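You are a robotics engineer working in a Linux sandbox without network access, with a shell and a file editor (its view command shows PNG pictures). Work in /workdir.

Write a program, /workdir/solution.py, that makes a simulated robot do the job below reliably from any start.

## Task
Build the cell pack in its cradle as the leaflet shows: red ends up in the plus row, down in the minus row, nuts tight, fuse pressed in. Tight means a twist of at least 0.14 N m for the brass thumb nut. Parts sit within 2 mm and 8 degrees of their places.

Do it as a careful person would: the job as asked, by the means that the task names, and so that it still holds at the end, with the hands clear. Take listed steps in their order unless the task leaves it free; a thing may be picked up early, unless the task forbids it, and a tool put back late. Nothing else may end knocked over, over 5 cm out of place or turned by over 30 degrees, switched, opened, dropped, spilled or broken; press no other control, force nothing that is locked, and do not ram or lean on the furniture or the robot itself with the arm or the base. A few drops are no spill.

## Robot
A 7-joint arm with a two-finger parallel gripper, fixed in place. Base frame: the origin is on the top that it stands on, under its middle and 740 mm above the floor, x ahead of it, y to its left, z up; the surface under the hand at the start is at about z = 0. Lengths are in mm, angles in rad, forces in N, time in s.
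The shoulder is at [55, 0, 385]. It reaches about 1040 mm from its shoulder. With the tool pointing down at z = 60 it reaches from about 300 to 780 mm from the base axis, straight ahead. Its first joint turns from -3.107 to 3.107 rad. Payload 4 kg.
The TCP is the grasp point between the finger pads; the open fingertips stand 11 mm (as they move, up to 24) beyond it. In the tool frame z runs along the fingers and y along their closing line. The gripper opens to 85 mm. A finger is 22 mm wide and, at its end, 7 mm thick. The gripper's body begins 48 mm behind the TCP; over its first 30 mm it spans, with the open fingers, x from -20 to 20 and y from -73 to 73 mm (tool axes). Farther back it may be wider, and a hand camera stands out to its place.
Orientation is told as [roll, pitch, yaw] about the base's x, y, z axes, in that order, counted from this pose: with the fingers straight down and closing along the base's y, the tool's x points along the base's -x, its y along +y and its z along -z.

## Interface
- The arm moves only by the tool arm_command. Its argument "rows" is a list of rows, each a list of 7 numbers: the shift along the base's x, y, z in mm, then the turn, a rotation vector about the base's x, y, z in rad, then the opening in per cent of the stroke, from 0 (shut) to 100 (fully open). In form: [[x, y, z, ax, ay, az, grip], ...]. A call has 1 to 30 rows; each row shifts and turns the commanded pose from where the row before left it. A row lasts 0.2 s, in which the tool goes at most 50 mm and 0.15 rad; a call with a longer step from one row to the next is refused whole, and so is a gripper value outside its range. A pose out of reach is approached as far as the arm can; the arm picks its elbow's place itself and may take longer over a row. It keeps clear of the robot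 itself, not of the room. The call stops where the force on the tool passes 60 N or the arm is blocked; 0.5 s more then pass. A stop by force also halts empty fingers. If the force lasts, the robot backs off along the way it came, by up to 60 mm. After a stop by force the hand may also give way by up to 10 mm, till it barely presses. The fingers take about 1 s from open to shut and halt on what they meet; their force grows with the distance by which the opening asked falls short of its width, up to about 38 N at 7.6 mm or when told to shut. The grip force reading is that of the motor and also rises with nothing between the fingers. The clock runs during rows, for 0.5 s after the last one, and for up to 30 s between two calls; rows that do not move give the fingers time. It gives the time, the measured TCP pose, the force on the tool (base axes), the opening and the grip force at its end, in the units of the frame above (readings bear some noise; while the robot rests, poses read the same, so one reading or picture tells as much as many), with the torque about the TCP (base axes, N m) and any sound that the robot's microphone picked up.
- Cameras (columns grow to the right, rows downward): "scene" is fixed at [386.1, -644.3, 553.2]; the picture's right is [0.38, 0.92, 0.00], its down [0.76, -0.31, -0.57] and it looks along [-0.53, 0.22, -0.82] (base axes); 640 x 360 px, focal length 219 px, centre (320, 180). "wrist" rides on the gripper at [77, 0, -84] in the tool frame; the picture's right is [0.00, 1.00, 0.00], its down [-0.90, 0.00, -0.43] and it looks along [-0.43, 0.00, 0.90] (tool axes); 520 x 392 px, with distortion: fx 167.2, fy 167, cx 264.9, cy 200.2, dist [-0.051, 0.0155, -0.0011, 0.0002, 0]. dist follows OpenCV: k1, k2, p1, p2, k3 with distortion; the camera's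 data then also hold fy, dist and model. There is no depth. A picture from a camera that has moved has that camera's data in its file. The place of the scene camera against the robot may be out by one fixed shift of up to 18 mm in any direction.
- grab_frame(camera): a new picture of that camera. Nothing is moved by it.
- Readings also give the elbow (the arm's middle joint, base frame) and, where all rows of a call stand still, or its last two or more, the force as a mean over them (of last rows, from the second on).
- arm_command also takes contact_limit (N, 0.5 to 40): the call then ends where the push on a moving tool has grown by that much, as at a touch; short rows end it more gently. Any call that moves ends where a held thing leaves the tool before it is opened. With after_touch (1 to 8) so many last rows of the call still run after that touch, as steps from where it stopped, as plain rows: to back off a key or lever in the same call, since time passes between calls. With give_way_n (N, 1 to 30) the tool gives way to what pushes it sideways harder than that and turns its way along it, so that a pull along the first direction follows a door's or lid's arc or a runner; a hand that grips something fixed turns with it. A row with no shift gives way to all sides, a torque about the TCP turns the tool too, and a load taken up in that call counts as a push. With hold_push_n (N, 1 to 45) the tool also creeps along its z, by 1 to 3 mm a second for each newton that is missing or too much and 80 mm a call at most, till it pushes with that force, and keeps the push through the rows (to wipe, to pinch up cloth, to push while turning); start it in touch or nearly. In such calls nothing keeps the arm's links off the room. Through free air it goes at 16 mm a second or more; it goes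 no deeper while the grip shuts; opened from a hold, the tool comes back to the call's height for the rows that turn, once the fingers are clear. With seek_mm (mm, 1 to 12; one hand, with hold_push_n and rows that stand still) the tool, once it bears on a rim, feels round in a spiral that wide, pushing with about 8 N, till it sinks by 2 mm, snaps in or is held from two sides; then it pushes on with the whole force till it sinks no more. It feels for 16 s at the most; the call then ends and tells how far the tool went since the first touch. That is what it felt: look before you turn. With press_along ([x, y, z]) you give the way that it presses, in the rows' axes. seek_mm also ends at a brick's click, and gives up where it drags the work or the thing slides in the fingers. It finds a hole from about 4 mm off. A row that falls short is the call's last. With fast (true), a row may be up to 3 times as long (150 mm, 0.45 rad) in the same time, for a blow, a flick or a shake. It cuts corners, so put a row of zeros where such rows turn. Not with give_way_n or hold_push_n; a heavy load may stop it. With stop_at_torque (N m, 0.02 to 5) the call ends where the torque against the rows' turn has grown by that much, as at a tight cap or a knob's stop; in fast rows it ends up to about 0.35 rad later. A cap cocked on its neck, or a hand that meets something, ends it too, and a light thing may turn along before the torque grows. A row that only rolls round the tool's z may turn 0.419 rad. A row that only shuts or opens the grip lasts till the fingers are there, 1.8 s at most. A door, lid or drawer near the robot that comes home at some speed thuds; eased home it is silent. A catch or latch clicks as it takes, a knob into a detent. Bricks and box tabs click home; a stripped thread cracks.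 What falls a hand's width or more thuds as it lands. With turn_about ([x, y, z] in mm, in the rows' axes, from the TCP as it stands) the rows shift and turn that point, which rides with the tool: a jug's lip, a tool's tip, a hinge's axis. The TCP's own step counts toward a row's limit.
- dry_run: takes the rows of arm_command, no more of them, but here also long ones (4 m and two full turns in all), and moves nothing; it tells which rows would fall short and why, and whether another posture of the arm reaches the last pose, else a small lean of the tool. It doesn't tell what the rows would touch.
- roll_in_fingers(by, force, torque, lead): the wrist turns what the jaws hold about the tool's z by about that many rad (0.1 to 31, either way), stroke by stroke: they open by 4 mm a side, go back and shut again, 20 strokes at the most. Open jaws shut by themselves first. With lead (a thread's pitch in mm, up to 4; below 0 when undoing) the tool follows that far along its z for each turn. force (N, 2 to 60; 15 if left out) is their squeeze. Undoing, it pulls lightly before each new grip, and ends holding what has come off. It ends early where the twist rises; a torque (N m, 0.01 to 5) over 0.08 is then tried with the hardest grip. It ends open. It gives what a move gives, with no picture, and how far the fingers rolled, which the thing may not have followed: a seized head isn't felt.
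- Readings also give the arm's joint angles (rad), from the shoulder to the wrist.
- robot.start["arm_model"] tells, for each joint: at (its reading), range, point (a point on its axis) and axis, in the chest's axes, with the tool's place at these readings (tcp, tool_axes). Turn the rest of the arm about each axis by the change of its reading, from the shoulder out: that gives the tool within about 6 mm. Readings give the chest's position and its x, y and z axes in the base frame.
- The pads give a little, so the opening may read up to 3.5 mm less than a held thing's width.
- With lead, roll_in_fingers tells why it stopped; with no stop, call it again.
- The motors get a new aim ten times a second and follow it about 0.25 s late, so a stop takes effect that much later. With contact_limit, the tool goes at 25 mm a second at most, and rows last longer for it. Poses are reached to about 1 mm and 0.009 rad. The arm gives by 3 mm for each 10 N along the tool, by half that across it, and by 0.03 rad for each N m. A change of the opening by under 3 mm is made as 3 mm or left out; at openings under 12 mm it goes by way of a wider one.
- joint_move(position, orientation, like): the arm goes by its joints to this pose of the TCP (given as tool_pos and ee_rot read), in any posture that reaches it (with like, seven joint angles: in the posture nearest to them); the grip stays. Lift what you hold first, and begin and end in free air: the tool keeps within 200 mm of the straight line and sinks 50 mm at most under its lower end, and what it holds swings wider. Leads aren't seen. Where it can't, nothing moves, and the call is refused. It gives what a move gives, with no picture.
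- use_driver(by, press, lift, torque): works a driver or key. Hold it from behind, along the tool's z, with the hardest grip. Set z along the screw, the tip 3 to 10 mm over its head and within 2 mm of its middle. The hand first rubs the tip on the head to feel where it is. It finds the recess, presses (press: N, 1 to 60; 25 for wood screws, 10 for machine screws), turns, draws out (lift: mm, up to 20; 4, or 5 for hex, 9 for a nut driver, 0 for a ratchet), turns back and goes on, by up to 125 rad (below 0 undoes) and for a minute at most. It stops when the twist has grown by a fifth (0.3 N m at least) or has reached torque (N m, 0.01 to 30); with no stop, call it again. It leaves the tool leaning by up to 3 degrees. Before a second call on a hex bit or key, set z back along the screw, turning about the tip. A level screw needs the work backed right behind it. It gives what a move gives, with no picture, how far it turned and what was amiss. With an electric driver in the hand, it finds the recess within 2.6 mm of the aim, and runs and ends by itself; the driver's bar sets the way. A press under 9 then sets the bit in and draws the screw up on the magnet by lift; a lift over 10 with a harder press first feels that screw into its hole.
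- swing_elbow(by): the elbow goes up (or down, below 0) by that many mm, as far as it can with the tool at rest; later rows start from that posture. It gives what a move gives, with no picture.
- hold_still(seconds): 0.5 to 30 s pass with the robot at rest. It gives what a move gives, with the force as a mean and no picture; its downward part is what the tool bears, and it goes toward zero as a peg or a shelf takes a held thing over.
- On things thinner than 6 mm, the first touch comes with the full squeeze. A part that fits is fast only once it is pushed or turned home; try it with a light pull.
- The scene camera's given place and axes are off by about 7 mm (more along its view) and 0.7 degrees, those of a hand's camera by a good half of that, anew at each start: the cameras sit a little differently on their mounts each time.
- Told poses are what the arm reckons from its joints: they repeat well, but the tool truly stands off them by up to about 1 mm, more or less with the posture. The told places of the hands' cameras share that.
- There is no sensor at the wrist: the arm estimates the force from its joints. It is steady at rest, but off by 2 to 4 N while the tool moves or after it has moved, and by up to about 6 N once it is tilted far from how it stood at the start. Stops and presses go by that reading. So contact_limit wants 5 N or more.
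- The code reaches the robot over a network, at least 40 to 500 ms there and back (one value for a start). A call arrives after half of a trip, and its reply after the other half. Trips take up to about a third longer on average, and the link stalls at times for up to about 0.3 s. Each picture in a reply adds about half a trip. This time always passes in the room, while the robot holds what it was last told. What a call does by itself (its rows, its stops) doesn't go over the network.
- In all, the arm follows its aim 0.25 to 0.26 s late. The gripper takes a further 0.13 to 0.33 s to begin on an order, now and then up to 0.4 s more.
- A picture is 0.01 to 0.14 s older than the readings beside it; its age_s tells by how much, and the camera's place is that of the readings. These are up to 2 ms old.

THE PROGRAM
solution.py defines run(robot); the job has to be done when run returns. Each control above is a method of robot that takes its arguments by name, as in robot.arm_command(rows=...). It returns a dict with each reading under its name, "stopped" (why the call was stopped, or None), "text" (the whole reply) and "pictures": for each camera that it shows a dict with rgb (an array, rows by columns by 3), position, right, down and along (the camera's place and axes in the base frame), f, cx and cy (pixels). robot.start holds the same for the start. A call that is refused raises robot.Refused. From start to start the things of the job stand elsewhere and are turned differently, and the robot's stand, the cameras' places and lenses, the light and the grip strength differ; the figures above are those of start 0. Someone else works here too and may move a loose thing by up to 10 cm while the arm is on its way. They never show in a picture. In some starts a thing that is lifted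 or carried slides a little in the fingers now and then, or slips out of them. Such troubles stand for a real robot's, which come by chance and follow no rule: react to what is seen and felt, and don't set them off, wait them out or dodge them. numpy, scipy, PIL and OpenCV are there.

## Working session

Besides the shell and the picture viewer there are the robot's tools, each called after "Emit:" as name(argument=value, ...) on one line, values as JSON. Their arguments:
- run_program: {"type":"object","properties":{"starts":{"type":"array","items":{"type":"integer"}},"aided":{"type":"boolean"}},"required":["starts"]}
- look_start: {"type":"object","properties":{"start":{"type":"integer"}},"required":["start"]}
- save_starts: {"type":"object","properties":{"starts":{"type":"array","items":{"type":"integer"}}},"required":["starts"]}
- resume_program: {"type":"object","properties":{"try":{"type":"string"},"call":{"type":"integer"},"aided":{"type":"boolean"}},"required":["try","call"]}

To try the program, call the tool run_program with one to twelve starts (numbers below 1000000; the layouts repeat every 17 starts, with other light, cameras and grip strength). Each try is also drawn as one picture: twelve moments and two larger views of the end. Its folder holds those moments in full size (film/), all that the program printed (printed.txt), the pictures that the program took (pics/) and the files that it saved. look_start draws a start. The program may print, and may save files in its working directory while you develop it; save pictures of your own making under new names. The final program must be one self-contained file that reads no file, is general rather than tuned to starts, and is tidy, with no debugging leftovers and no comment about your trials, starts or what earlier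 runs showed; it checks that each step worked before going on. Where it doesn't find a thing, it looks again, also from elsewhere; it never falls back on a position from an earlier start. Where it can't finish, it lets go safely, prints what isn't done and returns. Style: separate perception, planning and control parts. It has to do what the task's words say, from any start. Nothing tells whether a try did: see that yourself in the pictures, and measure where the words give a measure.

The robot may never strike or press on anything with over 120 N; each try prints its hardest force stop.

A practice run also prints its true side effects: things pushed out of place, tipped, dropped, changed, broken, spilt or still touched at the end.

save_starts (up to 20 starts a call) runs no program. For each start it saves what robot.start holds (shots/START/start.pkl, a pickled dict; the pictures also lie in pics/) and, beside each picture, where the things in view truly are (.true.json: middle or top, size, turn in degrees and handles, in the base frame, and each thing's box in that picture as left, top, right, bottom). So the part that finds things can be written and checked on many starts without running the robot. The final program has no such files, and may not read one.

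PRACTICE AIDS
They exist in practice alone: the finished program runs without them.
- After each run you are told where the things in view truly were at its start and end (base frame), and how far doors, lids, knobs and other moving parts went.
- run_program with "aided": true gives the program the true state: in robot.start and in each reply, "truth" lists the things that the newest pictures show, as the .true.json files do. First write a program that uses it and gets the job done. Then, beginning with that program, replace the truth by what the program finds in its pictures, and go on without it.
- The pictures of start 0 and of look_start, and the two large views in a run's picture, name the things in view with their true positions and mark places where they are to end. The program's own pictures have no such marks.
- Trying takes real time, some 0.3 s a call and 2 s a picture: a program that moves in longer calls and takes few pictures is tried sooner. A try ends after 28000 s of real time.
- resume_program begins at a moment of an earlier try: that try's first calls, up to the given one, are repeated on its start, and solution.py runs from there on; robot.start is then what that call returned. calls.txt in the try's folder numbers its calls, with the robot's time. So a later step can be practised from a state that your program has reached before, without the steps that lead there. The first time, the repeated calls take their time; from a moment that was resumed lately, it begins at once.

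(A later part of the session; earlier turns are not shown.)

```bash
cd /workdir; cat src/c_perception.py
```

```text
# =============================================================================
# Perception
# =============================================================================

HUES = {"red": (358, 13), "copper": (25, 10), "brass": (38, 8), "yellow": (52, 9),
        "green": (145, 20), "teal": (184, 17), "blue": (222, 16)}
BOARD_RGB = np.array([113.0, 118.0, 127.0])
PROFILE_STEP = 0.5


class Camera:
    """What is learnt about the hand camera: the error of its mount and its colour cast."""

    def __init__(self):
        self.mount_error = np.eye(4)
        self.gains = np.ones(3)


class View:
    """A picture of the hand camera."""

    def __init__(self, picture, camera, tool, gap):
        self.camera, self.raw, self.tool, self.gap = camera, picture["rgb"], tool, gap
        axes = np.array([picture[name] for name in ("right", "down", "along")], float).T
        self.told = shift(picture["position"]) @ turn(Rotation.from_matrix(axes).as_rotvec())
        self.focal = np.array([picture["f"], picture.get("fy", picture["f"])])
        self.centre = np.array([picture["cx"], picture["cy"]])
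        self.distortion = picture.get("dist", np.zeros(5))
        self.hand = [solid.at(tool) for solid in hand_solids(round(gap))[:-2]]
        self.cache = {}

    @property
    def pose(self):
        return self.told @ self.camera.mount_error

    @property
    def eye(self):
        return self.pose[:3, 3]

    def project(self, points):
        pose = self.pose
        local = (points - pose[:3, 3]) @ pose[:3, :3]
        depth = np.maximum(local[..., 2], 0.3 * norm(local))
        x, y = local[..., 0] / depth, local[..., 1] / depth
        k1, k2, p1, p2, k3 = self.distortion
        r2 = x * x + y * y
        gain = 1 + r2 * (k1 + r2 * (k2 + r2 * k3))
        bent = [x * gain + 2 * p1 * x * y + p2 * (r2 + 2 * x * x), y * gain + p1 * (r2 + 2 * y * y) + 2 * p2 * x * y]
        return np.stack(bent, -1) * self.focal + self.centre

    def within(self, pixels):
        height, width = self.raw.shape[:2]
        return ((pixels > 4) & (pixels < (width - 4, height - 4))).all(-1)

    def sees(self, points, solids=()):
        """Which points are in the picture and hidden neither by the hand nor by the solids."""
        seen = self.within(self.project(points))
        if not seen.any():
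            return seen
        eye, middle = self.eye, points.mean(0)
        spread, sight = norm(points - middle).max(), middle - eye
        for solid in self.hand + list(solids):
            offset = solid.pose[:3, 3] - eye
            aside = norm(offset - sight * np.clip(offset @ sight / (sight @ sight), 0, 1))
            if aside < spread + norm(solid.half):
                seen &= ~solid.hides(eye, points)
        return seen

    def free_of_hand(self):
        """1 for the pixels in which the hand doesn't show, else 0."""
        mask = np.ones(self.raw.shape[:2], np.float32)
        for solid in self.hand:
            pixels = self.project(solid.surface(10.0)[0]).astype(np.int32)
            cv2.fillConvexPoly(mask, cv2.convexHull(pixels), 0)
        return mask

    def image(self, colour=None):
        """The picture without its cast, or how well each pixel fits a colour (0 to 1)."""
        key = (colour, *self.camera.gains)
        if key not in self.cache:
            self.cache[key] = (self.raw * self.camera.gains if colour is None else self.match(colour)).astype(np.float32)
        return self.cache[key]

    def match(self, colour):
        hue, saturation, value = cv2.split(cv2.cvtColor(self.image(), cv2.COLOR_RGB2HSV))
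        if colour == "white":
            return ramp(value, 60, 190) * ramp(saturation, 0.4, 0.25)
        if colour == "glare":
            return ramp(self.raw.max(-1), 235, 250)
        if colour == "bore":
            around = cv2.morphologyEx(value, cv2.MORPH_CLOSE, np.ones((15, 15)))
            return ramp(value / (around + 1), 0.8, 0.4)
        if colour == "beige":
            warmth = self.image() @ np.float32(CONTRASTS["yellow"]) / (value + 1)
            return ramp(warmth, 0.03, 0.07) * ramp(saturation, 0.3, 0.2) * ramp(value, 25, 45)
        middle, width = HUES[colour]
        off = np.abs((hue - middle + 180) % 360 - 180)
        return ramp(off, 1.3 * width, 0.7 * width) * ramp(saturation, 0.2, 0.4) * ramp(value * saturation, 6, 16)

    def sample(self, pixels, colour=None):
        """Values of image(colour) at a table of pixels."""
        return cv2.remap(self.image(colour), pixels.astype(np.float32), None, cv2.INTER_LINEAR,
                         borderMode=cv2.BORDER_REPLICATE)


def balance_colours(camera, views, bench=None):
    """Take the cast out, by the work board's grey or, before that is found, by the whole picture."""
    colours = []
    for view in views:
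        if bench is None:
            colours.append(view.raw[:220:4, ::4].reshape(-1, 3) * BOARD_RGB / BOARD_RGB.mean())
        else:
            spots = carry(bench.pose, [(x, y, BOARD_TOP) for x in range(-330, 331, 20) for y in range(-90, 191, 20)])
            pixels = view.project(spots[view.sees(spots, bench.fixtures())]).astype(int)
            colours.append(view.raw[pixels[:, 1], pixels[:, 0]])
    colours = np.vstack(colours) + 1.0
    level = colours.mean(1, keepdims=True)
    camera.gains = BOARD_RGB / (np.median(colours / level, 0) * np.median(level))


# ---- fitting the edges of a shape to pictures -------------------------------

@dataclass
class Matches:
    """Model edge points, and how far from each the picture's edge lies."""
    points: np.ndarray
    slopes: np.ndarray      # pixels across the edge for each mm that the point moves
    misses: np.ndarray
    strengths: np.ndarray

    def weights(self, scale):
        found = self.strengths > 2.5
        typical = np.median(self.strengths[found]) if found.any() else 1.0
        return found * ramp(self.strengths / typical, 0.15, 0.7) / (1 + (self.misses / scale) ** 2) ** 2

    def rows(self, about):
        """How the misses shrink with a shift and with a turn about a point."""
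        return np.hstack([self.slopes, np.cross(self.points - about, self.slopes)])

    def hits(self):
        return (np.abs(self.misses) < 0.9) & (self.strengths > 4)


def visible_edges(view, shape, pose, solids):
    edges = shape.edges_seen_from(carry(inv(pose), view.eye))
    own = [solid.at(pose) for solid in shape.solids]
    seen = view.sees(carry(pose, edges[0]), [*solids, *own]) if len(edges[0]) else []
    return [column[seen] for column in edges]


def match_edges(view, edges, pose, reach):
    """Search up to `reach` pixels across each model edge for the step in colour."""
    points, contrast = carry(pose, edges[0]), edges[3]
    pixels = view.project(points)
    motion = np.stack([view.project(points + 0.1 * axis) - pixels for axis in (X, Y, Z)], -1) / 0.1
    along, outward = (dot(motion, (v @ pose[:3, :3].T)[:, None]) for v in edges[1:3])
    across = unit(along[:, ::-1] * (1, -1))
    across *= np.sign(dot(across, outward))[:, None]
    steps = np.arange(-round(reach / PROFILE_STEP) - 4, round(reach / PROFILE_STEP) + 5) * PROFILE_STEP
    profile = view.sample(pixels[:, None] + steps[:, None] * across[:, None])
    fall = (profile[:, :-4] + 1.5 * profile[:, 1:-3] - 1.5 * profile[:, 3:-1] - profile[:, 4:]) / 3.5
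    steps = steps[2:-2]
    fall = np.where(contrast.any(1)[:, None], dot(fall, contrast[:, None]), norm(fall) / math.sqrt(3))
    inner = fall[:, 1:-1]
    peaks = (inner >= fall[:, :-2]) & (inner > fall[:, 2:])
    best = (inner * peaks * np.exp(-0.5 * (steps[1:-1] / reach) ** 2)).argmax(1)
    index = np.arange(len(points))
    a, b, c = (fall[index, best + k] for k in range(3))
    misses = steps[best + 1] + PROFILE_STEP * np.clip(0.5 * (a - c) / np.minimum(a - 2 * b + c, -1e-6), -1, 1)
    return Matches(points, dot(motion.transpose(0, 2, 1), across[:, None]), misses, b * peaks[index, best])


def fit_pose(views, shape, pose, spread, solids=(), axes=np.eye(3), reaches=(4, 3, 2, 1.5, 1.5), about=None):
    """Move a shape till its edges lie on those in the views.

    `spread` tells how far the pose may be off, along and about the given axes.
    Returns the pose and the share of the visible edge points that were found.
    """
    about = shape.middle if about is None else about
    frame = np.kron(np.eye(2), axes) * np.asarray(spread, float)
    total, hits = np.zeros(6), []
    for count, reach in enumerate(reaches):
        if count % 2 == 0:
            edges = [(view, visible_edges(view, shape, pose, solids)) for view in views]
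        pivot = carry(pose, about)
        lhs, rhs, hits = np.eye(6), -total, []
        for view, seen in edges:
            if len(seen[0]):
                matches = match_edges(view, seen, pose, reach)
                rows = matches.rows(pivot) @ frame
                weights = matches.weights(reach / 1.5 if reach > 1.5 else 0.7) / 0.6 ** 2
                lhs = lhs + rows.T @ (rows * weights[:, None])
                rhs = rhs + rows.T @ (matches.misses * weights)
                hits.extend(matches.hits())
        step = np.linalg.solve(lhs, rhs)
        total += step
        pose = moved(pose, *np.split(frame @ step, 2), about=pivot)
    return pose, sum(hits) / max(len(hits), np.clip(len(views), 1, 3) * len(shape.points) / 6)


def colour_share(views, shape, pose, solids=()):
    """How well the pictures show each of the shape's colours where it should be (0 to 1)."""
    shares, weights = [], []
    hiding = [*solids, *[solid.at(pose) for solid in shape.solids]]
    for colour, points, normals in shape.colours:
        points, normals, values = carry(pose, points), normals @ pose[:3, :3].T, []
        for view in views:
            facing = points[dot(unit(view.eye - points), normals) > 0.35]
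            facing = facing[view.sees(facing, hiding)] if len(facing) else facing
            if len(facing):
                pixels = view.project(facing)[None]
                values.extend(np.maximum(view.sample(pixels, colour), 0.5 * view.sample(pixels, "glare"))[0])
        if values:
            shares.append(max(np.mean(values), 0.02))
            weights.append(min(len(values), 12))
    return math.exp(np.average(np.log(shares), weights=weights)) if shares else 0.0


# ---- the cradle and the camera's mount --------------------------------------

def plane_grid(frame, xs, ys, z, step):
    """A table of points on a level plane of a frame."""
    x, y = np.meshgrid(np.arange(*xs, step), np.arange(*ys, step))
    return carry(frame, np.stack([x, y, np.full(x.shape, float(z))], -1))


def best_peaks(score, count, radius):
    """The highest places (row, column) of a table, at least `radius` cells apart."""
    score, places = score.copy(), []
    for _ in range(count):
        row, column = np.unravel_index(score.argmax(), score.shape)
        places.append((row, column))
        cv2.circle(score, (int(column), int(row)), int(radius), -9.0, -1)
    return places


def cradle_guess(view, step=3.0):
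    """The bench pose at which two red and two blue marks show best on a dark block, and how well (0 to 1)."""
    points = plane_grid(shift(view.eye * (1, 1, 0)), (-480, 480), (-480, 480), CRADLE_TOP, step)
    pixels = view.project(points)
    seen = view.within(pixels).astype(np.float32)
    rgb = view.sample(pixels)
    red, blue = (np.tanh(3 * cv2.GaussianBlur(ramp(rgb @ np.float32(CONTRASTS[c]), 8, 35) * seen, (0, 0), 1.1))
                 for c in ("red", "blue"))
    dark = cv2.blur(ramp(rgb.mean(-1), 110, 55) * ramp(np.ptp(rgb, axis=-1), 30, 15) * seen, (3, 3))
    plain = ramp(np.ptp(rgb, axis=-1), 40, 20)

    def score(yaw):
        def under(layer, x, y):
            return np.roll(layer, -np.round(carry(turn(Z, yaw), (x, y, 0))[1::-1] / step).astype(int), (0, 1))
        marks = np.prod([(0.2 + under(red, x, -19.5)) * (0.2 + under(blue, x, 18.5)) / 1.44 for x in (-57, 57)], 0)
        block = np.mean([under(dark, x, 0) for x in POCKETS_X], 0)
        board = np.mean([under(plain, x, 52) for x in (-40, 40)], 0)
        return marks * (0.1 + block) * (1 + board) / 2.2
    yaws = np.arange(0, 2 * PI, 0.04)
    scores = np.array([score(yaw) for yaw in yaws], np.float32)
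    scores = (np.roll(scores, 1, 0) + 2 * scores + np.roll(scores, -1, 0)) / 4
    best, row, column = np.unravel_index(scores.argmax(), scores.shape)
    return shift(points[row, column] * (1, 1, 0)) @ turn(Z, yaws[best]), scores.max()


def locate_cradle(view, least=0.4):
    """The bench pose that one picture shows, or None."""
    guess, score = cradle_guess(view)
    if score < least:
        return None
    pose, _ = fit_pose([view], CRADLE, guess, (5, 5, 6, 0, 0, 0.04), reaches=(5, 4, 3, 2, 1.5, 1.5))
    return moved(pose, -pose[2, 3] * Z)


def centre_mount(camera, first, second, bench):
    """Take most of the mount's error out by two views of the cradle from opposite sides."""
    poses = [locate_cradle(view, 0.05) for view in (first, second)]
    if all(pose is not None and norm((pose - bench.pose)[:3, 3]) < 25 for pose in poses):
        miss = (poses[1] - poses[0])[:3, 3] / 2
        camera.mount_error = camera.mount_error @ shift(miss @ first.pose[:3, :3])
        bench.pose = moved(poses[0], miss)


def calibrate(camera, views, bench):
    """Fit the camera's mount and the bench pose to the cradle's marks. Returns the share of edges found."""
    spread = np.array([5, 5, 5, 0.008, 0.008, 0.008, 30, 30, 0.2])
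    total, hits = np.zeros(9), []
    for reach in (8, 8, 6, 4, 3, 2, 1.5, 1.5):
        lhs, rhs, hits = np.eye(9), -total, []
        for view in views:
            edges = visible_edges(view, CRADLE, bench.pose, bench.solids())
            if not len(edges[0]):
                continue
            matches = match_edges(view, edges, bench.pose, reach)
            of_mount = -matches.rows(view.eye) @ np.kron(np.eye(2), view.pose[:3, :3])
            rows = np.hstack([of_mount, matches.rows(bench.pose[:3, 3])[:, [0, 1, 5]]]) * spread
            weights = matches.weights(reach / 2)
            lhs = lhs + rows.T @ (rows * weights[:, None])
            rhs = rhs + rows.T @ (matches.misses * weights)
            hits.extend(matches.hits())
        step = np.linalg.solve(lhs, rhs)
        total += step
        step = step * spread
        camera.mount_error = camera.mount_error @ shift(step[:3]) @ turn(step[3:6])
        bench.pose = moved(bench.pose, (*step[6:8], 0), step[8] * Z)
    return np.mean(hits) if hits else 0.0
```

```bash
cd /workdir; cat src/d_finding.py
```

```text
# ---- finding the loose parts ------------------------------------------------

class Scan:
    """The colours in the space above the bench, as far as several views agree on them."""
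    STEP, MARGIN = 2.0, 50

    def __init__(self, views, bench, ground_height):
        self.views = [(view, view.free_of_hand()) for view in views]
        self.ground = plane_grid(bench.pose, SEARCH_X, SEARCH_Y, 0, self.STEP)
        self.ground[..., 2] = ground_height(self.ground)
        self.sights, self.layers = {}, {}

    def sight(self, height):
        """For each view: where a layer lies in it, and how much the view counts there."""
        if height not in self.sights:
            points = self.ground + height * Z
            self.sights[height] = []
            for view, free in self.views:
                pixels = view.project(points).astype(np.float32)
                weight = cv2.remap(free, pixels, None, cv2.INTER_NEAREST) / norm(points - view.eye)
                weight *= ~ROBOT_FOOT.hides(view.eye, points.reshape(-1, 3)).reshape(weight.shape)
                self.sights[height].append((view, pixels, weight.astype(np.float32)))
        return self.sights[height]

    def layer(self, colour, height):
        if (colour, height) not in self.layers:
            total = sum(view.sample(pixels, colour) * weight for view, pixels, weight in self.sight(height))
            mean = total / (sum(weight for _, _, weight in self.sight(height)) + 1e-3)
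            self.layers[colour, height] = np.pad(mean, self.MARGIN)
        return self.layers[colour, height]

    def mean(self, colour, points):
        """The mean of a colour over a pattern of points, for every place of the pattern."""
        rows, columns = self.ground.shape[:2]
        total = np.zeros((rows, columns), np.float32)
        for x, y, height in points:
            i, j = (self.MARGIN + round(v / self.STEP) for v in (y, x))
            total += self.layer(colour, 6 * int(height / 6) + 2)[i:i + rows, j:j + columns]
        return total / len(points)


class Rest:
    """One way in which a kind of part lies on a level floor, and its pattern of colours."""

    def __init__(self, kind, tilt=UPRIGHT, yaw_span=0.0, propped=0.0):
        self.kind, shape = kind, SHAPES[kind]
        self.pose = shift(propped * Z) @ laid(kind, tilt)
        self.yaws = np.arange(0, yaw_span or 1e-3, min(0.4, 5 / shape.radius))
        self.pattern = [(solid.colour, *self.probes(shape, solid)) for solid in shape.solids if solid.colour]
        if tilt[2, 2] < -0.5:
            del self.pattern[1:]    # a cell's red end or a bar's post may be hidden then
        if tilt[2, 2] > 0.5:
            for colour, points in shape.marks:
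                self.pattern.append((colour, carry(self.pose, points), carry(self.pose, ring(6) * 6 + points[0])))

    def probes(self, shape, solid):
        """Points within a solid, where its colour should show, and beside it, where it should not."""
        pick = np.random.default_rng(0).permutation
        inside = Solid(solid.pose, np.maximum(solid.half - 2.5, 0.1), solid.round).surface(4.0)[0]
        for centre, radius in shape.holes:
            inside = inside[norm((inside - centre)[:, :2 if radius > 9 else 3]) > radius]
        placed = solid.at(self.pose)
        points, normals = placed.surface(4.0)
        beside = pick((points + 6 * normals)[np.abs(normals[:, 2]) < 0.3])[:16]
        beside[:, 2] = placed.pose[2, 3]
        openings = [carry(self.pose, centre) for centre, radius in shape.holes if radius > 9]
        return pick(carry(self.pose, inside))[:28], np.array([*beside, *openings])

    def score(self, scan, yaw):
        spin = turn(Z, yaw)
        scores = [scan.mean(colour, carry(spin, inside)) - scan.mean(colour, carry(spin, beside))
                  for colour, inside, beside in self.pattern]
        return np.prod(np.maximum(scores, 0), 0) ** (1 / len(scores))

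    def guesses(self, scan, bench, count):
        scores = np.array([self.score(scan, yaw) for yaw in self.yaws])
        score, poses = scores.max(0), []
        for row, column in best_peaks(score, count, 6):
            if score[row, column] > max(0.1, 0.4 * score.max()):
                spin = turn(Z, heading(bench.pose[:3, 0]) + self.yaws[scores[:, row, column].argmax()])
                poses.append(shift(scan.ground[row, column]) @ spin @ self.pose)
        return poses


RESTS = [
    Rest("cell"), Rest("cell", UPSIDE_DOWN), Rest("cell", ON_SIDE, 2 * PI),
    Rest("sleeve"), Rest("sleeve", ON_SIDE, PI), Rest("nut"), Rest("fuse", ON_SIDE, PI),
    Rest("grid", yaw_span=PI, propped=4), Rest("board", yaw_span=2 * PI, propped=4),
    *[Rest(bar, tilt, span, propped) for bar in ("plus bar", "minus bar")
      for tilt, span, propped in ((UPRIGHT, PI, 3), (ON_SIDE, 2 * PI, 0))],
]
# How a part may come to lie after a fall.
ODD_RESTS = [
    *[Rest("cell", turn(X, roll), 2 * PI) for roll in (0.5, 1.15, 2.0, 2.65)],
    *[Rest("sleeve", turn(X, roll), 2 * PI) for roll in (0.5, 1.15)],
    Rest("nut", turn(X, 0.6), 2 * PI), Rest("nut", ON_SIDE, PI),
    *[Rest("fuse", tilt, 2 * PI) for tilt in (UPRIGHT, UPSIDE_DOWN, turn(Y, PI / 2), turn(X, 1.0), turn(X, 2.15))],
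    *[Rest(bar, tilt, 2 * PI) for bar in ("plus bar", "minus bar")
      for tilt in (turn(X, 0.7), turn(X, 2.3), UPSIDE_DOWN, turn(Y, 0.35))],
    *[Rest(plate, turn(axis, 0.35), 2 * PI) for plate in PLATE_KINDS for axis in (X, Y)],
    *[Rest("board", turn(axis, roll) @ UPSIDE_DOWN, 2 * PI) for axis, roll in ((X, 0), (X, 0.35), (Y, 0.35))],
]
# How a plate may lean on the pack.
STEEP_RESTS = [Rest(plate, turn(axis, roll) @ side, 2 * PI) for axis in (X, Y) for roll in (0.65, 0.95, 1.25)
               for plate, side in (("grid", UPRIGHT), ("board", UPRIGHT), ("board", UPSIDE_DOWN))]


def nearest_views(views, point, count, solids=()):
    seeing = [view for view in views if view.sees(point[None], solids)[0]]
    return sorted(seeing, key=lambda view: norm(view.eye - point))[:count]


def blade_contrast(views, pose):
    """How much the brightness varies across the place of each of a fuse's blades."""
    spots = carry(pose, [[(x, 0, z) for z in (1.5, 3, 4.5)] for x in range(-8, 9)])
    changes = [np.abs(np.diff(view.sample(view.project(spots)).mean((1, 2)))) for view in views]
    return sum(change.reshape(2, -1).sum(1).min() for change in changes)


def bore_contrast(views, pose):
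    """How clearly the rims of a grid's bores show; on its upper side they stand proud."""
    total = 0.0
    for view in views:
        edges = visible_edges(view, SHAPES["grid"], pose, ())
        bores = norm(np.abs(edges[0][:, :2]) - (RODS_X[1], 0)) < 3
        if bores.any():
            matches = match_edges(view, [column[bores] for column in edges], pose, 1.5)
            total += matches.strengths @ np.exp(-matches.misses ** 2)
    return total


# Parts that look much the same turned over, and what tells the two ways apart.
LOOK_ALIKES = {"fuse": (shift((BLADE + FUSE_HEIGHT) * Z) @ turn(Y, PI), blade_contrast),
               "grid": (shift(8 * Z) @ UPSIDE_DOWN, bore_contrast)}


def measure(views, part, bench, spread=None):
    """The part as it fits the views best, with a score (0 to 1) for its edges and colours."""
    shape, tilt = part.shape, min(0.15, part.shape.radius / 200)
    near = [solid for solid in bench.solids(without=part) if solid.distance(part.middle) < 250]
    pose, edges = fit_pose(views, shape, part.pose, spread or (4, 4, 4, tilt, tilt, 0.15), near,
                           reaches=(5, 4, 3, 2, 1.5, 1.5))
    if part.kind in LOOK_ALIKES and not spread:
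        over, evidence = LOOK_ALIKES[part.kind]
        pose = max(pose, pose @ over, key=lambda way: evidence(views, way))
    return Part(part.kind, pose, math.sqrt(edges * colour_share(views, shape, pose, near)))


def search(views, part, bench, spread=None):
    """Like measure, for a part that may be a finger's width off its pose."""
    others = Bench(bench.pose, [other for other in bench.loose if other is not part], bench.built)
    offsets = [8 * X, -8 * X, 8 * Y, -8 * Y]
    if not spread:
        offsets += [length * part.pose[:3, part.shape.long_axis] for length in (-14, -7, 7, 14)]
    here, *beside = (measure(views, Part(part.kind, shift(offset) @ part.pose), others, spread)
                     for offset in (0 * Z, *offsets))
    best = max(beside, key=lambda fit: fit.score)
    return best if best.score > here.score + 0.04 else here


def seat_shift(view, bench, point, held):
    """How far a point of the pack lies off its place, as the pack's top or the cradle shows in a view."""
    top = bench.built.get("board") or bench.built.get("grid")
    shape, pose = (top.shape, top.pose) if top else (CRADLE, bench.pose)
    hiding = [solid for part in (*bench.parts(), held) if part is not top for solid in part.solids()]
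    seen, share = fit_pose([view], shape, pose, (1, 1, 0.3, 0.002, 0.002, 0.01), hiding, reaches=(3, 2, 1.5, 1.5))
    return (carry(seen @ inv(pose), point) - point) * (1, 1, 0) * (share > 0.45)


def measure_held(view, held, bench):
    """The part in the fingers, with its pose in the tool frame.

    One picture can't tell a shift across the fingers from a slide along them. The
    first is small, as the part was seen when it was gripped; the second goes down.
    """
    shape, pose = held.shape, view.tool @ held.pose
    grip_point = carry(inv(held.pose), (fingertip(view.gap) - 5) * Z)
    axes = frame_at(0 * Z, Z, view.tool[:3, 1])[:3, :3]

    def fit(start, spread, reaches):
        return fit_pose([view], shape, start, spread, bench.solids(), axes, reaches, grip_point)
    best, _ = fit(pose, (0.6, 0.6, 0.15, 0.003, 0.003, 0.01), (3, 2, 1.5, 1.5))
    across = (carry(best, grip_point) - carry(pose, grip_point)) @ axes[:, 0]
    most = 0.0 if held.kind == "nut" else 0.7       # the glare on a nut's top blurs its edges
    best = shift((np.clip(across, -most, most) - across) * axes[:, 0]) @ best
    _, share = fit(best, np.zeros(6), (1.5,))
    sway = 0.08 if shape.radius > 20 else 0.003
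    slid, slid_share = max((fit(shift(-drop * Z) @ pose, (0.05, 0.6, 2, 0.003, sway, 0.01), (5, 4, 3, 2, 1.5, 1.5))
                            for drop in (0, 4, 8, 12)), key=lambda result: result[1])
    note("slide", share=share, slid=slid_share, drop=(carry(pose, grip_point) - carry(slid, grip_point))[2])
    drop = (carry(pose, grip_point) - carry(slid, grip_point))[2]
    if slid_share > share + 0.15 and drop > (2.5 if held.kind == "nut" else -1):
        best, share = slid, slid_share
    return Part(held.kind, inv(view.tool) @ best, share)


def levelled(part, bench):
    """The part level and on the floor, unless it leans on something or lies too far from that."""
    pose, skin, extents = part.pose, part.skin, np.ptp(part.shape.skin, axis=0) / 2
    props = [solid for solid in bench.solids(without=part) if solid.top > BOARD_TOP + 1]
    free = np.ptp(bench.floor(skin)) == 0 and clearance(skin, props) > 2.5
    for axis, extent in enumerate(extents):
        direction = pose[:3, axis]
        if abs(direction[2]) < min((3.0 if free else 1.3) / extent, 0.4):
            pose = moved(pose, 0 * Z, swing(direction, unit(direction * (1, 1, 0))), part.middle)
    skin = carry(pose, part.shape.skin)
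    heights = skin[:, 2] - bench.floor(skin)
    above = heights[heights > -4].min(initial=9)
    return Part(part.kind, shift(-above * Z) @ pose if above < (3 if free else 2) else pose, part.score)


def overlaps(part, other):
    """Do two parts claim the same space?"""
    if norm(part.middle - other.middle) > part.shape.radius + other.shape.radius:
        return False
    return any(np.mean(np.min([solid.distance(a.skin) for solid in b.solids()], 0) < 0.5) > 0.2
               for a, b in ((part, other), (other, part)))


def claims_built_space(part, bench):
    """Is a part found where one that is built in is known to be?"""
    return any(overlaps(part, other) if other.kind == part.kind else clearance(part.middle[None], other.solids()) < 0
               for other in bench.built.values())


def find_parts(views, bench, wanted, expected=(), phantoms=()):
    """The loose parts that the views show: of each kind as many as wanted, or fewer.

    Some are expected at certain poses; phantoms are finds that a closer look didn't bear out.
    """
    bare, found, candidates = Bench(bench.pose, [], bench.built), [], []

    def consider(guess, odds):
        part = measure(nearest_views(views, guess.middle, 6), guess, bare)
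        refuted = any(other.kind == part.kind and norm(other.middle - part.middle) < 15 for other in phantoms)
        part.score *= odds * (0.7 if refuted else 1.0)
        if part.score > 0.35 and not claims_built_space(part, bench):
            candidates.append(part)
    for guess in expected:
        consider(guess, 1.05)
    on_floor, on_top = Scan(views, bare, bare.floor), Scan(views, bare, bare.roof)
    for rests, scan, odds in ((RESTS, on_floor, 1.0), (RESTS, on_top, 1.0), (ODD_RESTS, on_floor, 0.88),
                              (ODD_RESTS, on_top, 0.88), (STEEP_RESTS, on_floor, 0.88)):
        unsure = wanted - Counter(part.kind for part in found if part.score > 0.65)
        for rest in [rest for rest in rests if rest.kind in unsure]:
            for pose in rest.guesses(scan, bare, sum(place.kind == rest.kind for place in PLACES) + 5):
                consider(Part(rest.kind, pose), odds)
        found = []
        for part in sorted(candidates, key=lambda part: -part.score):
            missing = wanted[part.kind] - sum(other.kind == part.kind for other in found)
            if missing and not any(overlaps(part, other) for other in found):
                found.append(levelled(part, bare))
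    note("candidates", parts=candidates)
    return found
```

```bash
cd /workdir; cat src/e_planning.py
```

```text
# =============================================================================
# Planning
# =============================================================================

SHOULDER, UPPER_ARM, FOREARM, WRIST = np.array([60.0, 0.0, 385.0]), 420.8, 314.4, 309.5
DOWN = turn(Y, PI)      # the tool at roll, pitch and yaw 0
CRUISE = 116.0          # only the leaflet stands higher than this on the bench
RELEASE = 5.0           # how far the fingers open to let go


# ---- the arm's reach and its ways -------------------------------------------

def tool_pose(angles):
    """The tool's pose for the joint angles of an arm whose elbow stands upright."""
    base, shoulder, elbow, roll, bend, twist = angles
    return (shift(SHOULDER) @ turn(Z, base) @ turn(Y, shoulder) @ shift(UPPER_ARM * Z) @ turn(Y, elbow)
            @ shift(FOREARM * Z) @ turn(Z, -roll) @ turn(Y, bend) @ turn(Z, PI - twist) @ shift(WRIST * Z))


def wrist_offset(tool):
    return tool[:3, 3] - WRIST * tool[:3, 2] - SHOULDER


def postures(tool):
    """The two sets of joint angles for a pose: the wrist may bend either way."""
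    wrist = wrist_offset(tool)
    span = np.clip(norm(wrist), UPPER_ARM - FOREARM + 1, UPPER_ARM + FOREARM - 1)
    elbow = math.acos((span ** 2 - UPPER_ARM ** 2 - FOREARM ** 2) / (2 * UPPER_ARM * FOREARM))
    shoulder = angle_between(Z, unit(wrist)) - math.asin(FOREARM * math.sin(elbow) / span)
    hand = (turn(Z, heading(wrist)) @ turn(Y, shoulder + elbow))[:3, :3].T @ tool[:3, :3]
    roll, bend, twist = -heading(hand[:, 2]), angle_between(Z, hand[:, 2]), heading(hand[2])
    return [np.array([heading(wrist), shoulder, elbow, wrap(roll + flip), bend * math.cos(flip), wrap(twist + flip)])
            for flip in (0, PI)]


def easiest_posture(tool):
    return min(postures(tool), key=lambda angles: 1.3 * angles[3] ** 2 + angles[5] ** 2)


def strain(tool):
    """0 for a pose that the arm reaches with ease, more near its limits, infinite beyond them."""
    span = norm(wrist_offset(tool))
    if not 262 < span < 724:
        return math.inf
    angles = easiest_posture(tool)
    base, _, _, roll, bend, twist = np.abs(angles)
    if base > 2.4 or roll > 2.4 or bend > 1.98 or twist > 2.9:
        return math.inf
    limits = ramp(span, 690, 724) + ramp(span, 300, 262) + ramp(twist, 2.2, 2.9) + 2 * ramp(-angles[4], 0.2, 1.2)
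    return 2 * limits + ramp(roll, 0.5, 2.4) + 0.1 * twist


@lru_cache(maxsize=None)
def hand_skin(gap):
    return np.vstack([solid.surface(4.0 if solid.half.max() < 30 else 12.0)[0] for solid in hand_solids(gap)])


def raised(tool, skin, level=CRUISE):
    """The tool pose lifted, if need be, till none of the tool's points is below a level."""
    return shift(max(0.0, level - carry(tool, skin)[:, 2].min()) * Z) @ tool


def within_reach(tool, near=0.0, far=724.0):
    """The tool pose shifted, if need be, till the wrist is neither too near the shoulder nor too far from it."""
    wrist = wrist_offset(tool)
    least, most = (math.sqrt(max(span ** 2 - wrist[2] ** 2, min(span, 250) ** 2)) for span in (near, far))
    return shift(wrist * (1, 1, 0) * (np.clip(norm(wrist[:2]), least, most) / norm(wrist[:2]) - 1)) @ tool


def elbow_drop(tool, elbow):
    """How far the elbow is under the highest place that it can have for a pose."""
    return SHOULDER[2] + UPPER_ARM * math.cos(postures(tool)[0][1]) - elbow[2]


def line(start, goal):
    """The straight path between two poses, as a function of 0 to 1."""
    offset, rotation = (goal - start)[:3, 3], rotation_between(start, goal)
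    return lambda u: moved(start, u * offset, u * rotation)


def arc(start, joints, goal, skin, level):
    """A path above a level that keeps the joints within their ranges; `joints` are those at its start."""
    first = min(postures(start), key=lambda angles: abs(angles[3] - joints[4]) + abs(wrap(angles[5] - joints[6])))
    first[5] = joints[6] + wrap(first[5] - joints[6])
    last = easiest_posture(goal)
    stops = [first, last]
    if first[4] * last[4] < 0:      # the wrist passes its stretched pose, which it can only do unrolled
        stops[1:1] = [first + share * (last - first) for share in (1 / 3, 2 / 3)]
        for stop, end in zip(stops[1:3], (first, last)):
            stop[3:5] = 0, np.clip(end[4], -0.4, 0.4)
    knots = np.cumsum([0, *(norm(np.diff(stops, axis=0)) + 1e-6)])
    slips = [pose[:3, 3] - tool_pose(angles)[:3, 3] for pose, angles in ((start, first), (goal, last))]

    def path(u):
        pose = tool_pose([np.interp(u * knots[-1], knots, column) for column in np.transpose(stops)])
        pose[:3, 3] += (1 - u) * slips[0] + u * slips[1]
        pose[2, 3] = (1 - u) * start[2, 3] + u * goal[2, 3]
        return within_reach(raised(pose, skin, level))
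    return path


def stride(a, b, mm, rad=0.13):
    """How many rows of a given length the way between two poses takes."""
    return max(norm((b - a)[:3, 3]) / mm, norm(rotation_between(a, b)) / rad)


def steps(path, mm=42.0):
    """Poses along a path, one for each row of a call; the first and last steps are short."""
    knots = np.linspace(0, 1, 31)
    along = np.cumsum([0, *(stride(a, b, mm) + 1e-9 for a, b in itertools.pairwise(map(path, knots)))])
    if along[-1] < 1e-3:
        return []
    shares = np.cumsum([0.5, *[1.0] * math.floor(along[-1]), 0.5] if along[-1] > 0.5 else [1.0])
    return [path(u) for u in np.interp(shares / shares[-1] * along[-1], along, knots)]


def through(corners, mm):
    """Poses along straight lines from corner to corner."""
    return [pose for a, b in itertools.pairwise(corners) for pose in steps(line(a, b), mm)]


def way_out(tool, gap):
    """The corners of a way up and aside, if a part of the hand is under the robot's foot; else none."""
    points, half = ROBOT_FOOT.local(carry(tool, hand_skin(round(gap)))), ROBOT_FOOT.half
    under = points[(np.abs(points[:, :2]) < half[:2]).all(1) & (points[:, 2] < 0)]
    if not len(under):
        return []
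    exits = [side * (half @ side * side.sum() + 2 - (under @ side).min()) for side in (X, -X, Y, -Y)]
    knee = shift(max(-half[2] - 1 - under[:, 2].max(), 0) * Z) @ tool
    return [knee, shift(min(exits, key=norm)) @ knee]


def route(start, joints, goal, skin, solids):
    """Poses that lead up, across and down to a goal, as low as the tall solids allow."""
    tall, ways = [solid for solid in solids if solid.top > CRUISE], []
    out, home = raised(start, skin), raised(goal, skin)
    for level in (CRUISE, 200, 300):
        first, last = (within_reach(raised(pose, skin, level)) for pose in (start, goal))
        across = steps(arc(first, joints, last, skin, level))
        room = min((clearance(carry(pose, skin[::4]), tall, 15) for pose in across), default=15)
        ways.append((room, through([start, out, first], 25.0) + across + through([last, home, goal], 25.0)))
        if room >= 15:
            break
    return max(ways, key=lambda way: way[0])[1]


def legs(poses, most=0.35):
    """A way cut into stretches over each of which the hand swings by no more than an angle."""
    stretches = []
    for pose in poses:
        if not stretches or angle_between(stretches[-1][0][:3, 2], pose[:3, 2]) > most:
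            stretches.append([])
        stretches[-1].append(pose)
    return stretches or [[]]


def aloft(tool, skin):
    """A pose over a given one, so high that the hand can swing about there."""
    return within_reach(raised(tool, skin, 335), 330, 690)


def joints_towards(start, goal):
    """The seven joint angles at a start from which a straight way leads to the easiest posture at a goal."""
    angles = easiest_posture(goal)
    for pose in steps(line(goal, start), 15.0):
        angles = min(postures(pose), key=lambda other, last=angles: norm(other - last))
    return np.insert(angles, 2, 0.0)


def looking_down(point, yaw):
    return shift(point) @ turn(Z, yaw) @ DOWN


def viewpoint(tool, skin, solids):
    """The upright pose nearest to a given one that is reached with ease and keeps clear of the solids."""
    for level in (CRUISE, 200, 260, 320):
        tool = within_reach(raised(tool, skin, level), 290, 690)
        twist = easiest_posture(tool)[5]
        tool = moved(tool, 0 * Z, (np.clip(twist, -2.8, 2.8) - twist) * Z)
        if clearance(carry(tool, skin), solids, 12) >= 12:
            break
    return tool


# ---- grips ------------------------------------------------------------------

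SLIGHT_TILTS = tuple(np.radians([0, -8, 8, -16, 16, -25, 25]))
WIDE_TILTS = (*SLIGHT_TILTS, -0.7, 0.7, -0.9, 0.9)
ALL_TILTS = tuple(np.radians(range(-50, 51, 10)))


@dataclass
class Hold:
    """A place where a part can be held, and the ways to try there."""
    frame: np.ndarray       # on top of the part; the fingers close along its y
    width: float
    depths: tuple           # how far the pads reach down, the best first
    offsets: tuple = (0,)   # of the pads along the frame's x, the best first
    tilts: tuple = SLIGHT_TILTS
    slack: float = 4.0      # how far below the width the opening may read
    penalty: float = 0.0


@dataclass
class Grip:
    hold: Hold
    tool: np.ndarray
    opening: float
    cost: float
    room_cost: float = None

    @cached_property
    def way(self):
        """The corners of the hand's way from the grip up to where it hovers."""
        corners = way_out(self.tool, self.opening) or [shift(25 * self.hold.frame[:3, 2]) @ self.tool]
        return [self.tool, *corners, raised(corners[-1], hand_skin(round(self.opening)))]


def lean_cost(tilt):
    return 2 * abs(tilt) + tilt ** 2


@lru_cache(maxsize=None)
def tool_at_origin(width, depth, tilt):
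    """The tool closing along y and reaching so far below the origin, with the ends of its pads centred there."""
    tool = turn(Y, tilt) @ DOWN
    pad = carry(tool, [(x, 0, fingertip(width) - z) for x in np.linspace(-11, 11, 12) for z in range(0, 38, 2)])
    lowest = pad[:, 2].min()
    return shift(-pad[pad[:, 2] <= lowest + min(depth, 12), 0].mean(), 0, -lowest - depth) @ tool


def hold_across(part, point, across, **ways):
    """A hold from above on the slice of a part round a point, with the fingers closing along a direction."""
    frame = frame_at(point, Z, across)
    skin = carry(inv(frame), part.skin)
    skin = skin[np.abs(skin[:, 0]) < 11]
    (_, left, low), (_, right, high) = skin.min(0), skin.max(0)
    depths = tuple(round(min(share * (high - low - 0.7), 30), 1) for share in (1.0, 0.65, 0.35))
    return Hold(frame @ shift(0, (left + right) / 2, high), round(right - left, 1), depths, **ways)


def round_holds(part):
    _, y, z, _ = part.pose[:3].T
    width, half = 2 * part.shape.solids[0].half[0], part.shape.middle[2]
    if is_upright(part.pose, 0.7):
        top = frame_at(part.middle + half * z * np.sign(z[2]), z * np.sign(z[2]), y)
        depths = {"cell": (20, 14, 32), "sleeve": (16, 12, 30), "nut": (6.5,)}[part.kind]
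        offsets = (0,) if part.kind == "nut" else (0, -5, 5)
        return [Hold(top @ turn(Z, n * PI / 12), width, depths, offsets, WIDE_TILTS) for n in range(12)]
    top = frame_at(part.middle, Z, unit(np.cross(Z, z))) @ shift(width / 2 * Z)
    return [Hold(top, width, (width - 1.5, width - 3), (0, 11 - half, half - 11), ALL_TILTS)]


def fuse_holds(part):
    x, y, z, _ = part.pose[:3].T
    if abs(y[2]) < 0.7:
        return [hold_across(part, part.middle, axis, tilts=ALL_TILTS) for axis in (x, y, z) if abs(axis[2]) < 0.7]
    up = y * np.sign(y[2])
    top, depths = carry(part.pose, (FUSE_HEIGHT - 3) * Z) + up * FUSE_THICKNESS / 2, (FUSE_THICKNESS - 0.4,)
    ways = ((x, FUSE_WIDTH, 0, (0, -3, 3)), (x, FUSE_WIDTH, 7, (0,)), (z, FUSE_HEIGHT, 6, (0, -6, 6)))
    return [Hold(frame_at(top - below * z, up, across), width, depths, offsets, ALL_TILTS)
            for across, width, below, offsets in ways]


def bar_holds(part):
    x, y, z, _ = part.pose[:3].T
    if z[2] > 0.75:
        top = frame_at(carry(part.pose, 15 * Z), z, y)
        by_post = [Hold(top @ turn(Z, n * PI / 6), 11.6, (11, 7), (0, -5, 5), WIDE_TILTS, penalty=2) for n in range(1, 6)]
        return [Hold(top, 12, (14.2, 11, 7), (0, -5, 5)), *by_post]
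    by_post = Hold(frame_at(carry(part.pose, 16 * Z), Z, x) @ shift(5.8 * Z), 11.6, (10.5,), (0, -1.5, 1.5))
    return [by_post] + [hold_across(part, part.middle, axis) for axis in (y, z) if abs(axis[2]) < 0.75]


def plate_holds(part):
    x, y, z, _ = part.pose[:3].T
    height, width, depths = (8, 56, (11, 7, 5)) if part.kind == "grid" else (3, 54, (5.2, 2.2))
    if z[2] < -0.7:     # by an end and leaning outward, so that the hand can turn it over
        return [Hold(frame_at(carry(part.pose, end * 58 * X), -z, -end * y), width, (depths[0] + 4, *depths), (0, 4),
                     (0.95, 0.8)) for end in (-1, 1)]
    if z[2] < 0.7:
        return []
    by_edges = Hold(frame_at(carry(part.pose, height * Z), z, y), width, depths, (0, -20, 20, -40, 40, -58, 58), WIDE_TILTS)
    by_holder = [Hold(frame_at(carry(part.pose, 11 * Z), z, across), span, (5.3,), (0, -5, 5), penalty=3)
                 for across, span in ((x, 22.5), (y, 8.0)) if part.kind == "board"]
    return [by_edges, *by_holder]


def holds(part):
    """Where a part can be held as it lies, so that it stays as it is in the fingers."""
    by_kind = {"fuse": fuse_holds, "grid": plate_holds, "board": plate_holds, "plus bar": bar_holds, "minus bar": bar_holds}
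    return by_kind.get(part.kind, round_holds)(part)


def rough_holds(part):
    """Level holds from any side, across a part's middle or nearer to its ends; it may turn as the fingers shut."""
    axis, options = part.pose[:3, part.shape.long_axis], []
    length = np.ptp(part.shape.skin, axis=0).max()
    for n, share in itertools.product(range(8), (0, -0.22, 0.22, -0.42, 0.42) if length > 40 else (0,)):
        across = carry(turn(Z, heading(axis) + n * PI / 8), Y)
        options.append(hold_across(part, part.middle + share * length * axis, across, offsets=(0, -6, 6),
                                   slack=math.inf, penalty=3 * abs(share)))
    return [hold for hold in options if hold.width < 70]


def grips(options):
    """All the grips that are worth trying at some holds, the plainest first."""
    found, narrowest = [], min((hold.width for hold in options), default=0)
    for hold in options:
        for side in (1, -1):
            ways = itertools.product(enumerate(hold.depths), enumerate(hold.offsets), hold.tilts)
            for (shallowness, depth), (rank, offset), tilt in ways:
                frame = hold.frame @ shift(offset * X) @ turn(Z, PI * (side < 0))
                tool = frame @ tool_at_origin(hold.width, depth, side * tilt)
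                cost = hold.penalty + shallowness + 0.8 * ((rank + 1) // 2) + lean_cost(tilt)
                cost += (hold.width - narrowest) / 20
                found += [Grip(hold, tool, hold.width + margin, cost + extra) for margin, extra in ((14, 0), (7, 0.6))]
    return sorted(found, key=lambda grip: grip.cost)


def touches(part, way):
    """Ways in which the shut fingertips can bear on a part from above, leaning in a direction."""
    skin, tips = hand_skin(0), hand_skin(0)[hand_skin(0)[:, 2] > fingertip(0) - 0.1]
    spans = np.ptp(part.shape.skin, axis=0)
    offsets = [0 * Z, 8 * way] + [share * span * axis for span, axis in zip(spans, part.pose[:3, :3].T)
                                  for share in (-0.3, 0.3) if span > 40]
    for offset, tilt, side in itertools.product(offsets, (0, 0.35, 0.7), (1, -1)):
        frame = shift(part.middle + offset) @ turn(Z, heading(side * way))
        tool = shift(60 * Z) @ frame @ tool_at_origin(0, 0, side * tilt)
        for _ in range(6):
            tool = shift(-clearance(carry(tool, tips), part.solids(), 60) * Z) @ tool
        if -1 < clearance(carry(tool, skin), part.solids()) and clearance(carry(tool, tips), part.solids()) < 1:
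            yield Grip(Hold(frame, 0, ()), tool, 0, lean_cost(tilt) + norm(offset) / 30)


def purchase(part, grip):
    """How long a stretch of the part both pads bear on."""
    points = carry(inv(grip.tool) @ part.pose, part.shape.fine_skin)
    tip = fingertip(grip.hold.width)
    points = points[(np.abs(points[:, 0]) < 10.5) & (np.abs(points[:, 2] - tip + 19) < 18.5)]
    give = 0.6 if grip.hold.slack < math.inf else 2.5
    sides = [points[side * points[:, 1] > grip.hold.width / 2 - give] for side in (-1, 1)]
    return min(norm(np.ptp(side, axis=0)) if len(side) else 0.0 for side in sides)


def crowding(poses, gap, solids):
    """A cost for how near the hand comes to things at a pose and on its way there; infinite if it would touch."""
    skin, cost = hand_skin(round(gap)), 0.0
    swept = np.vstack([carry(poses[0], skin)] + [carry(pose, skin[n % 2::2]) for n, pose in enumerate(poses[1:])])
    fingers = norm(swept - poses[0][:3, 3]) < 90
    for room in itertools.chain(clearances(swept[fingers], solids, 8), clearances(swept[~fingers], solids, 12)):
        if room < 0.3:
            return math.inf
        cost += max(2 / (room + 0.5) - 0.2, 0)
    return cost


# ---- transfers --------------------------------------------------------------

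# How a part may be put down between two grips, and how it then comes to lie.
STOPOVERS = {
    "cell": [(UPRIGHT, UPRIGHT), (UPSIDE_DOWN, UPSIDE_DOWN), (ON_SIDE, ON_SIDE)],
    "sleeve": [(UPRIGHT, UPRIGHT), (ON_SIDE, ON_SIDE)],
    "grid": [(UPRIGHT, UPRIGHT), (turn(Y, 1.1), UPRIGHT)],
    "bar": [(turn(X, 0.4), UPRIGHT), (turn(X, 0.9), UPRIGHT), (turn(X, 2.35), ON_SIDE)],
    "board": [(UPRIGHT, UPRIGHT), (turn(Y, 1.1), UPRIGHT), (turn(Y, -1.1), UPRIGHT)],
    "nut": [(UPRIGHT, UPRIGHT), (turn(X, 0.5), UPRIGHT)],
    "fuse": [(tilt, ON_SIDE) for tilt in (ON_SIDE, turn(X, 0.8), turn(X, 2.35), turn(Y, 0.7) @ ON_SIDE)],
}


@dataclass
class Transfer:
    part: Part
    grip: Grip
    place: Place
    target: np.ndarray          # the part's pose as it is let go
    cost: float
    outcome: np.ndarray = None  # the pose to which it should fall from there

    @property
    def release(self):
        return self.target @ inv(self.part.pose) @ self.grip.tool


def cheapest(transfers):
    return min(filter(None, transfers), key=lambda transfer: transfer.cost, default=None)


class Planner:
    """Chooses how to hold a part and where to take it."""

    def __init__(self, bench):
        self.bench = bench
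        self.failed = []    # tool poses of grips that led to trouble

    def transfer(self, part, places, solids=None, options=None, bound=math.inf):
        """The best way to bring a part to one of the places; None unless it costs less than a bound."""
        solids, best = solids or self.bench.solids(without=part), None
        for grip in grips(holds(part)) if options is None else options:
            if grip.cost >= bound:
                break
            if grip.room_cost is None:
                grip.room_cost = self.room_cost(part, grip, solids)
            if grip.cost + grip.room_cost >= bound:
                continue
            for option in sorted(self.endings(part, grip, places), key=lambda option: option.cost):
                if option.cost < bound:
                    leaving = [shift(height * Z) @ option.release for height in (0, 20, 50)]
                    option.cost += crowding(leaving, grip.hold.width + RELEASE - 1, solids)
                if option.cost < bound:
                    best, bound = option, option.cost
        return best

    def pose_cost(self, tool):
        return strain(tool) + 5 * sum(np.allclose(tool, other, atol=[0.2, 0.2, 0.2, 8]) for other in self.failed)

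    def room_cost(self, part, grip, solids):
        """What it costs to reach a grip among the other things."""
        cost = self.pose_cost(grip.tool)
        if cost == math.inf or (grip.way[1] - grip.tool)[2, 3] < 12:
            return math.inf
        cost += crowding([*grip.way[:-1], shift(25 * Z) @ grip.way[-2]], grip.opening, solids)
        if cost == math.inf or clearance(carry(grip.tool, hand_skin(round(grip.hold.width) + 2)), part.solids()) < 0.2:
            return math.inf
        stretch = purchase(part, grip)
        return cost + strain(grip.way[-1]) / 2 + 0.45 * max(7 - stretch, 0) ** 2 if stretch > 2 else math.inf

    def endings(self, part, grip, places):
        """The transfers to the places with one grip; a round part may end turned about its axis."""
        for place in places:
            for target in place.targets(self.bench):
                axis, spins = target[:3, 2], [0.0]
                if part.kind in ROUND_KINDS and place.spins:
                    closing = (target @ inv(part.pose) @ grip.tool)[:3, 1]
                    across = self.bench.pose[:3, 1] if is_upright(target) else np.cross(Z, axis)
                    first = math.atan2(np.cross(closing, across) @ axis, closing @ across)
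                    spins = first + np.arange(place.spins) * 2 * PI / place.spins
                for spin in spins:
                    option = Transfer(part, grip, place, target @ turn(Z, spin), grip.cost + grip.room_cost)
                    lean = angle_between(option.release[:3, 2], -Z)
                    if lean < place.lean:
                        option.cost += lean_cost(lean) + strain(option.release)
                        yield option

    def free_spots(self, part):
        """Points of the work board with room for a part and the hand, the handiest first."""
        points = plane_grid(self.bench.pose, (-300, 301), (-70, 171), BOARD_TOP, 10.0)
        flat = RAIL_TOP if part.kind in PLATE_KINDS else BOARD_TOP      # a plate may come to lie on rails
        things = [solid for solid in self.bench.fixtures() if solid.top > flat + 1]
        things += [solid for other in self.bench.parts() if other is not part for solid in other.solids()]
        room = np.min([solid.distance(points + height * Z) for solid in things for height in (4, 70)], 0) - part.shape.radius
        score = 100 + np.minimum(room, 50) - 0.1 * np.abs(norm((points - SHOULDER)[..., :2]) - 430)
        return [points[spot] for spot in best_peaks(score * (room > 3), 4, 7) if room[spot] > 3]

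    def stopover(self, part, places, bound):
        """A transfer to a free spot, from where the part can be taken anew and brought to one of the places."""
        solids, ways, best = self.bench.solids(without=part), grips(holds(part)), None
        choices = itertools.product(self.free_spots(part), STOPOVERS[part.kind.split()[-1]])
        for count, (spot, (tilt, rest)) in enumerate(choices):
            standing = part.kind in ROUND_KINDS and is_upright(tilt)
            by_another = 11 if rest is ON_SIDE and part.kind != "fuse" else 100
            for yaw in np.arange(1 if standing else 8) * PI / 4:
                frame = shift(spot) @ turn(Z, yaw)
                pose = frame @ shift(4 * (tilt is not rest) * Z) @ tipped(part.kind, tilt, rest)
                place = Place(None, part.kind, inv(self.bench.pose) @ pose, spins=12 if standing else 2)
                first = self.transfer(part, [place], solids, ways, bound - 3)
                if first:
                    first.outcome, first.cost = frame @ laid(part.kind, rest), first.cost + 2
                    left = min(bound - first.cost, by_another)
                    second = self.transfer(Part(part.kind, first.outcome), places, solids, bound=left)
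                    first.cost += second.cost if second else by_another
                    if first.cost < bound:
                        best, bound = first, first.cost
            if bound < places[0].fair_cost + 3 + count:     # the longer the search, the less is asked
                break
        return best

    def clear_away(self, part):
        """A transfer that takes a part anyhow to a free spot, where it can settle."""
        resting = laid(part.kind, shift(-part.pose[:3, 3]) @ part.pose)
        places = [Place(None, part.kind, inv(self.bench.pose) @ shift(spot) @ turn(Z, n * PI / 2) @ resting, spins=0)
                  for spot in self.free_spots(part) for n in range(4)]
        return self.transfer(part, places) or self.transfer(part, places, options=grips(rough_holds(part)))

    def drag(self, part):
        """A transfer without a grip: the shut fingertips bear on a part and draw it into the open."""
        solids, options = self.bench.solids(without=part), []
        things, skin = [solid for solid in solids if solid.top > BOARD_TOP + 1], part.skin + 1.5 * Z
        for way, length in itertools.product(ring(16), (25, 50)):
            rooms = [clearance(skin + share * length * way, things, 30) for share in (0, 0.25, 0.5, 0.75, 1)]
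            if min(rooms) > min(rooms[0], 0) - 1:
                cost = (30 - rooms[-1]) / 5 + abs(norm((part.middle + length * way - SHOULDER)[:2]) - 430) / 40
                options.append((cost, length * way))
        place, transfers = Place(None, part.kind, part.pose), []
        for cost, offset in sorted(options, key=lambda option: option[0])[:6]:
            for grip in touches(part, unit(offset)):
                way = [*grip.way[:2], shift(offset / 2) @ grip.tool, shift(offset) @ grip.tool]
                total = cost + grip.cost + self.pose_cost(grip.tool) + strain(way[-1]) + crowding(way, 0, solids)
                if total < math.inf:
                    transfers.append(Transfer(part, grip, place, shift(offset) @ part.pose, total))
        return cheapest(transfers)

    def make_room(self, parts):
        """A transfer that brings one of the parts into the open, or else takes a neighbour away."""
        gaps = {other: clearance(part.skin, other.solids(), 25) for part in parts[:1] for other in self.bench.loose}
        blockers = sorted((other for other, gap in gaps.items() if gap < 25 and other not in parts), key=gaps.get)
        return next(filter(None, itertools.chain(map(self.clear_away, parts + blockers), map(self.drag, parts))), None)

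    def next_transfer(self, parts, places):
        """Straight to a place if that goes well, else by a stopover, else what makes room for one."""
        if any(part.kind != places[0].kind for part in parts):
            return self.make_room(parts)
        direct = cheapest(self.transfer(part, places) for part in parts)
        bound = direct.cost if direct else math.inf
        if bound < places[0].fair_cost:
            return direct
        return cheapest(self.stopover(part, places, bound) for part in parts) or direct or self.make_room(parts)


def parts_for(places, bench):
    """Groups of the loose parts that may be moved next, in the order in which to try them."""
    footprint = box(150, 76, 0, 200).at(bench.pose)
    fallen = [part for part in bench.loose if footprint.distance(part.middle) < 0]
    groups = [[part] for part in sorted(fallen, key=lambda part: -part.middle[2])]
    parts = [part for part in bench.loose if part.kind == places[0].kind and part not in fallen]
    if places[0].kind != "cell":
        return [*groups, parts]
    ready = [part for part in parts if part.pose[2, 2] * places[0].pose[2, 2] > 0.75]
    lying = [part for part in parts if abs(part.pose[2, 2]) <= 0.75]
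    return groups + ([ready, lying] if len(ready) + len(fallen) >= len(places) else [lying, ready or parts])
```

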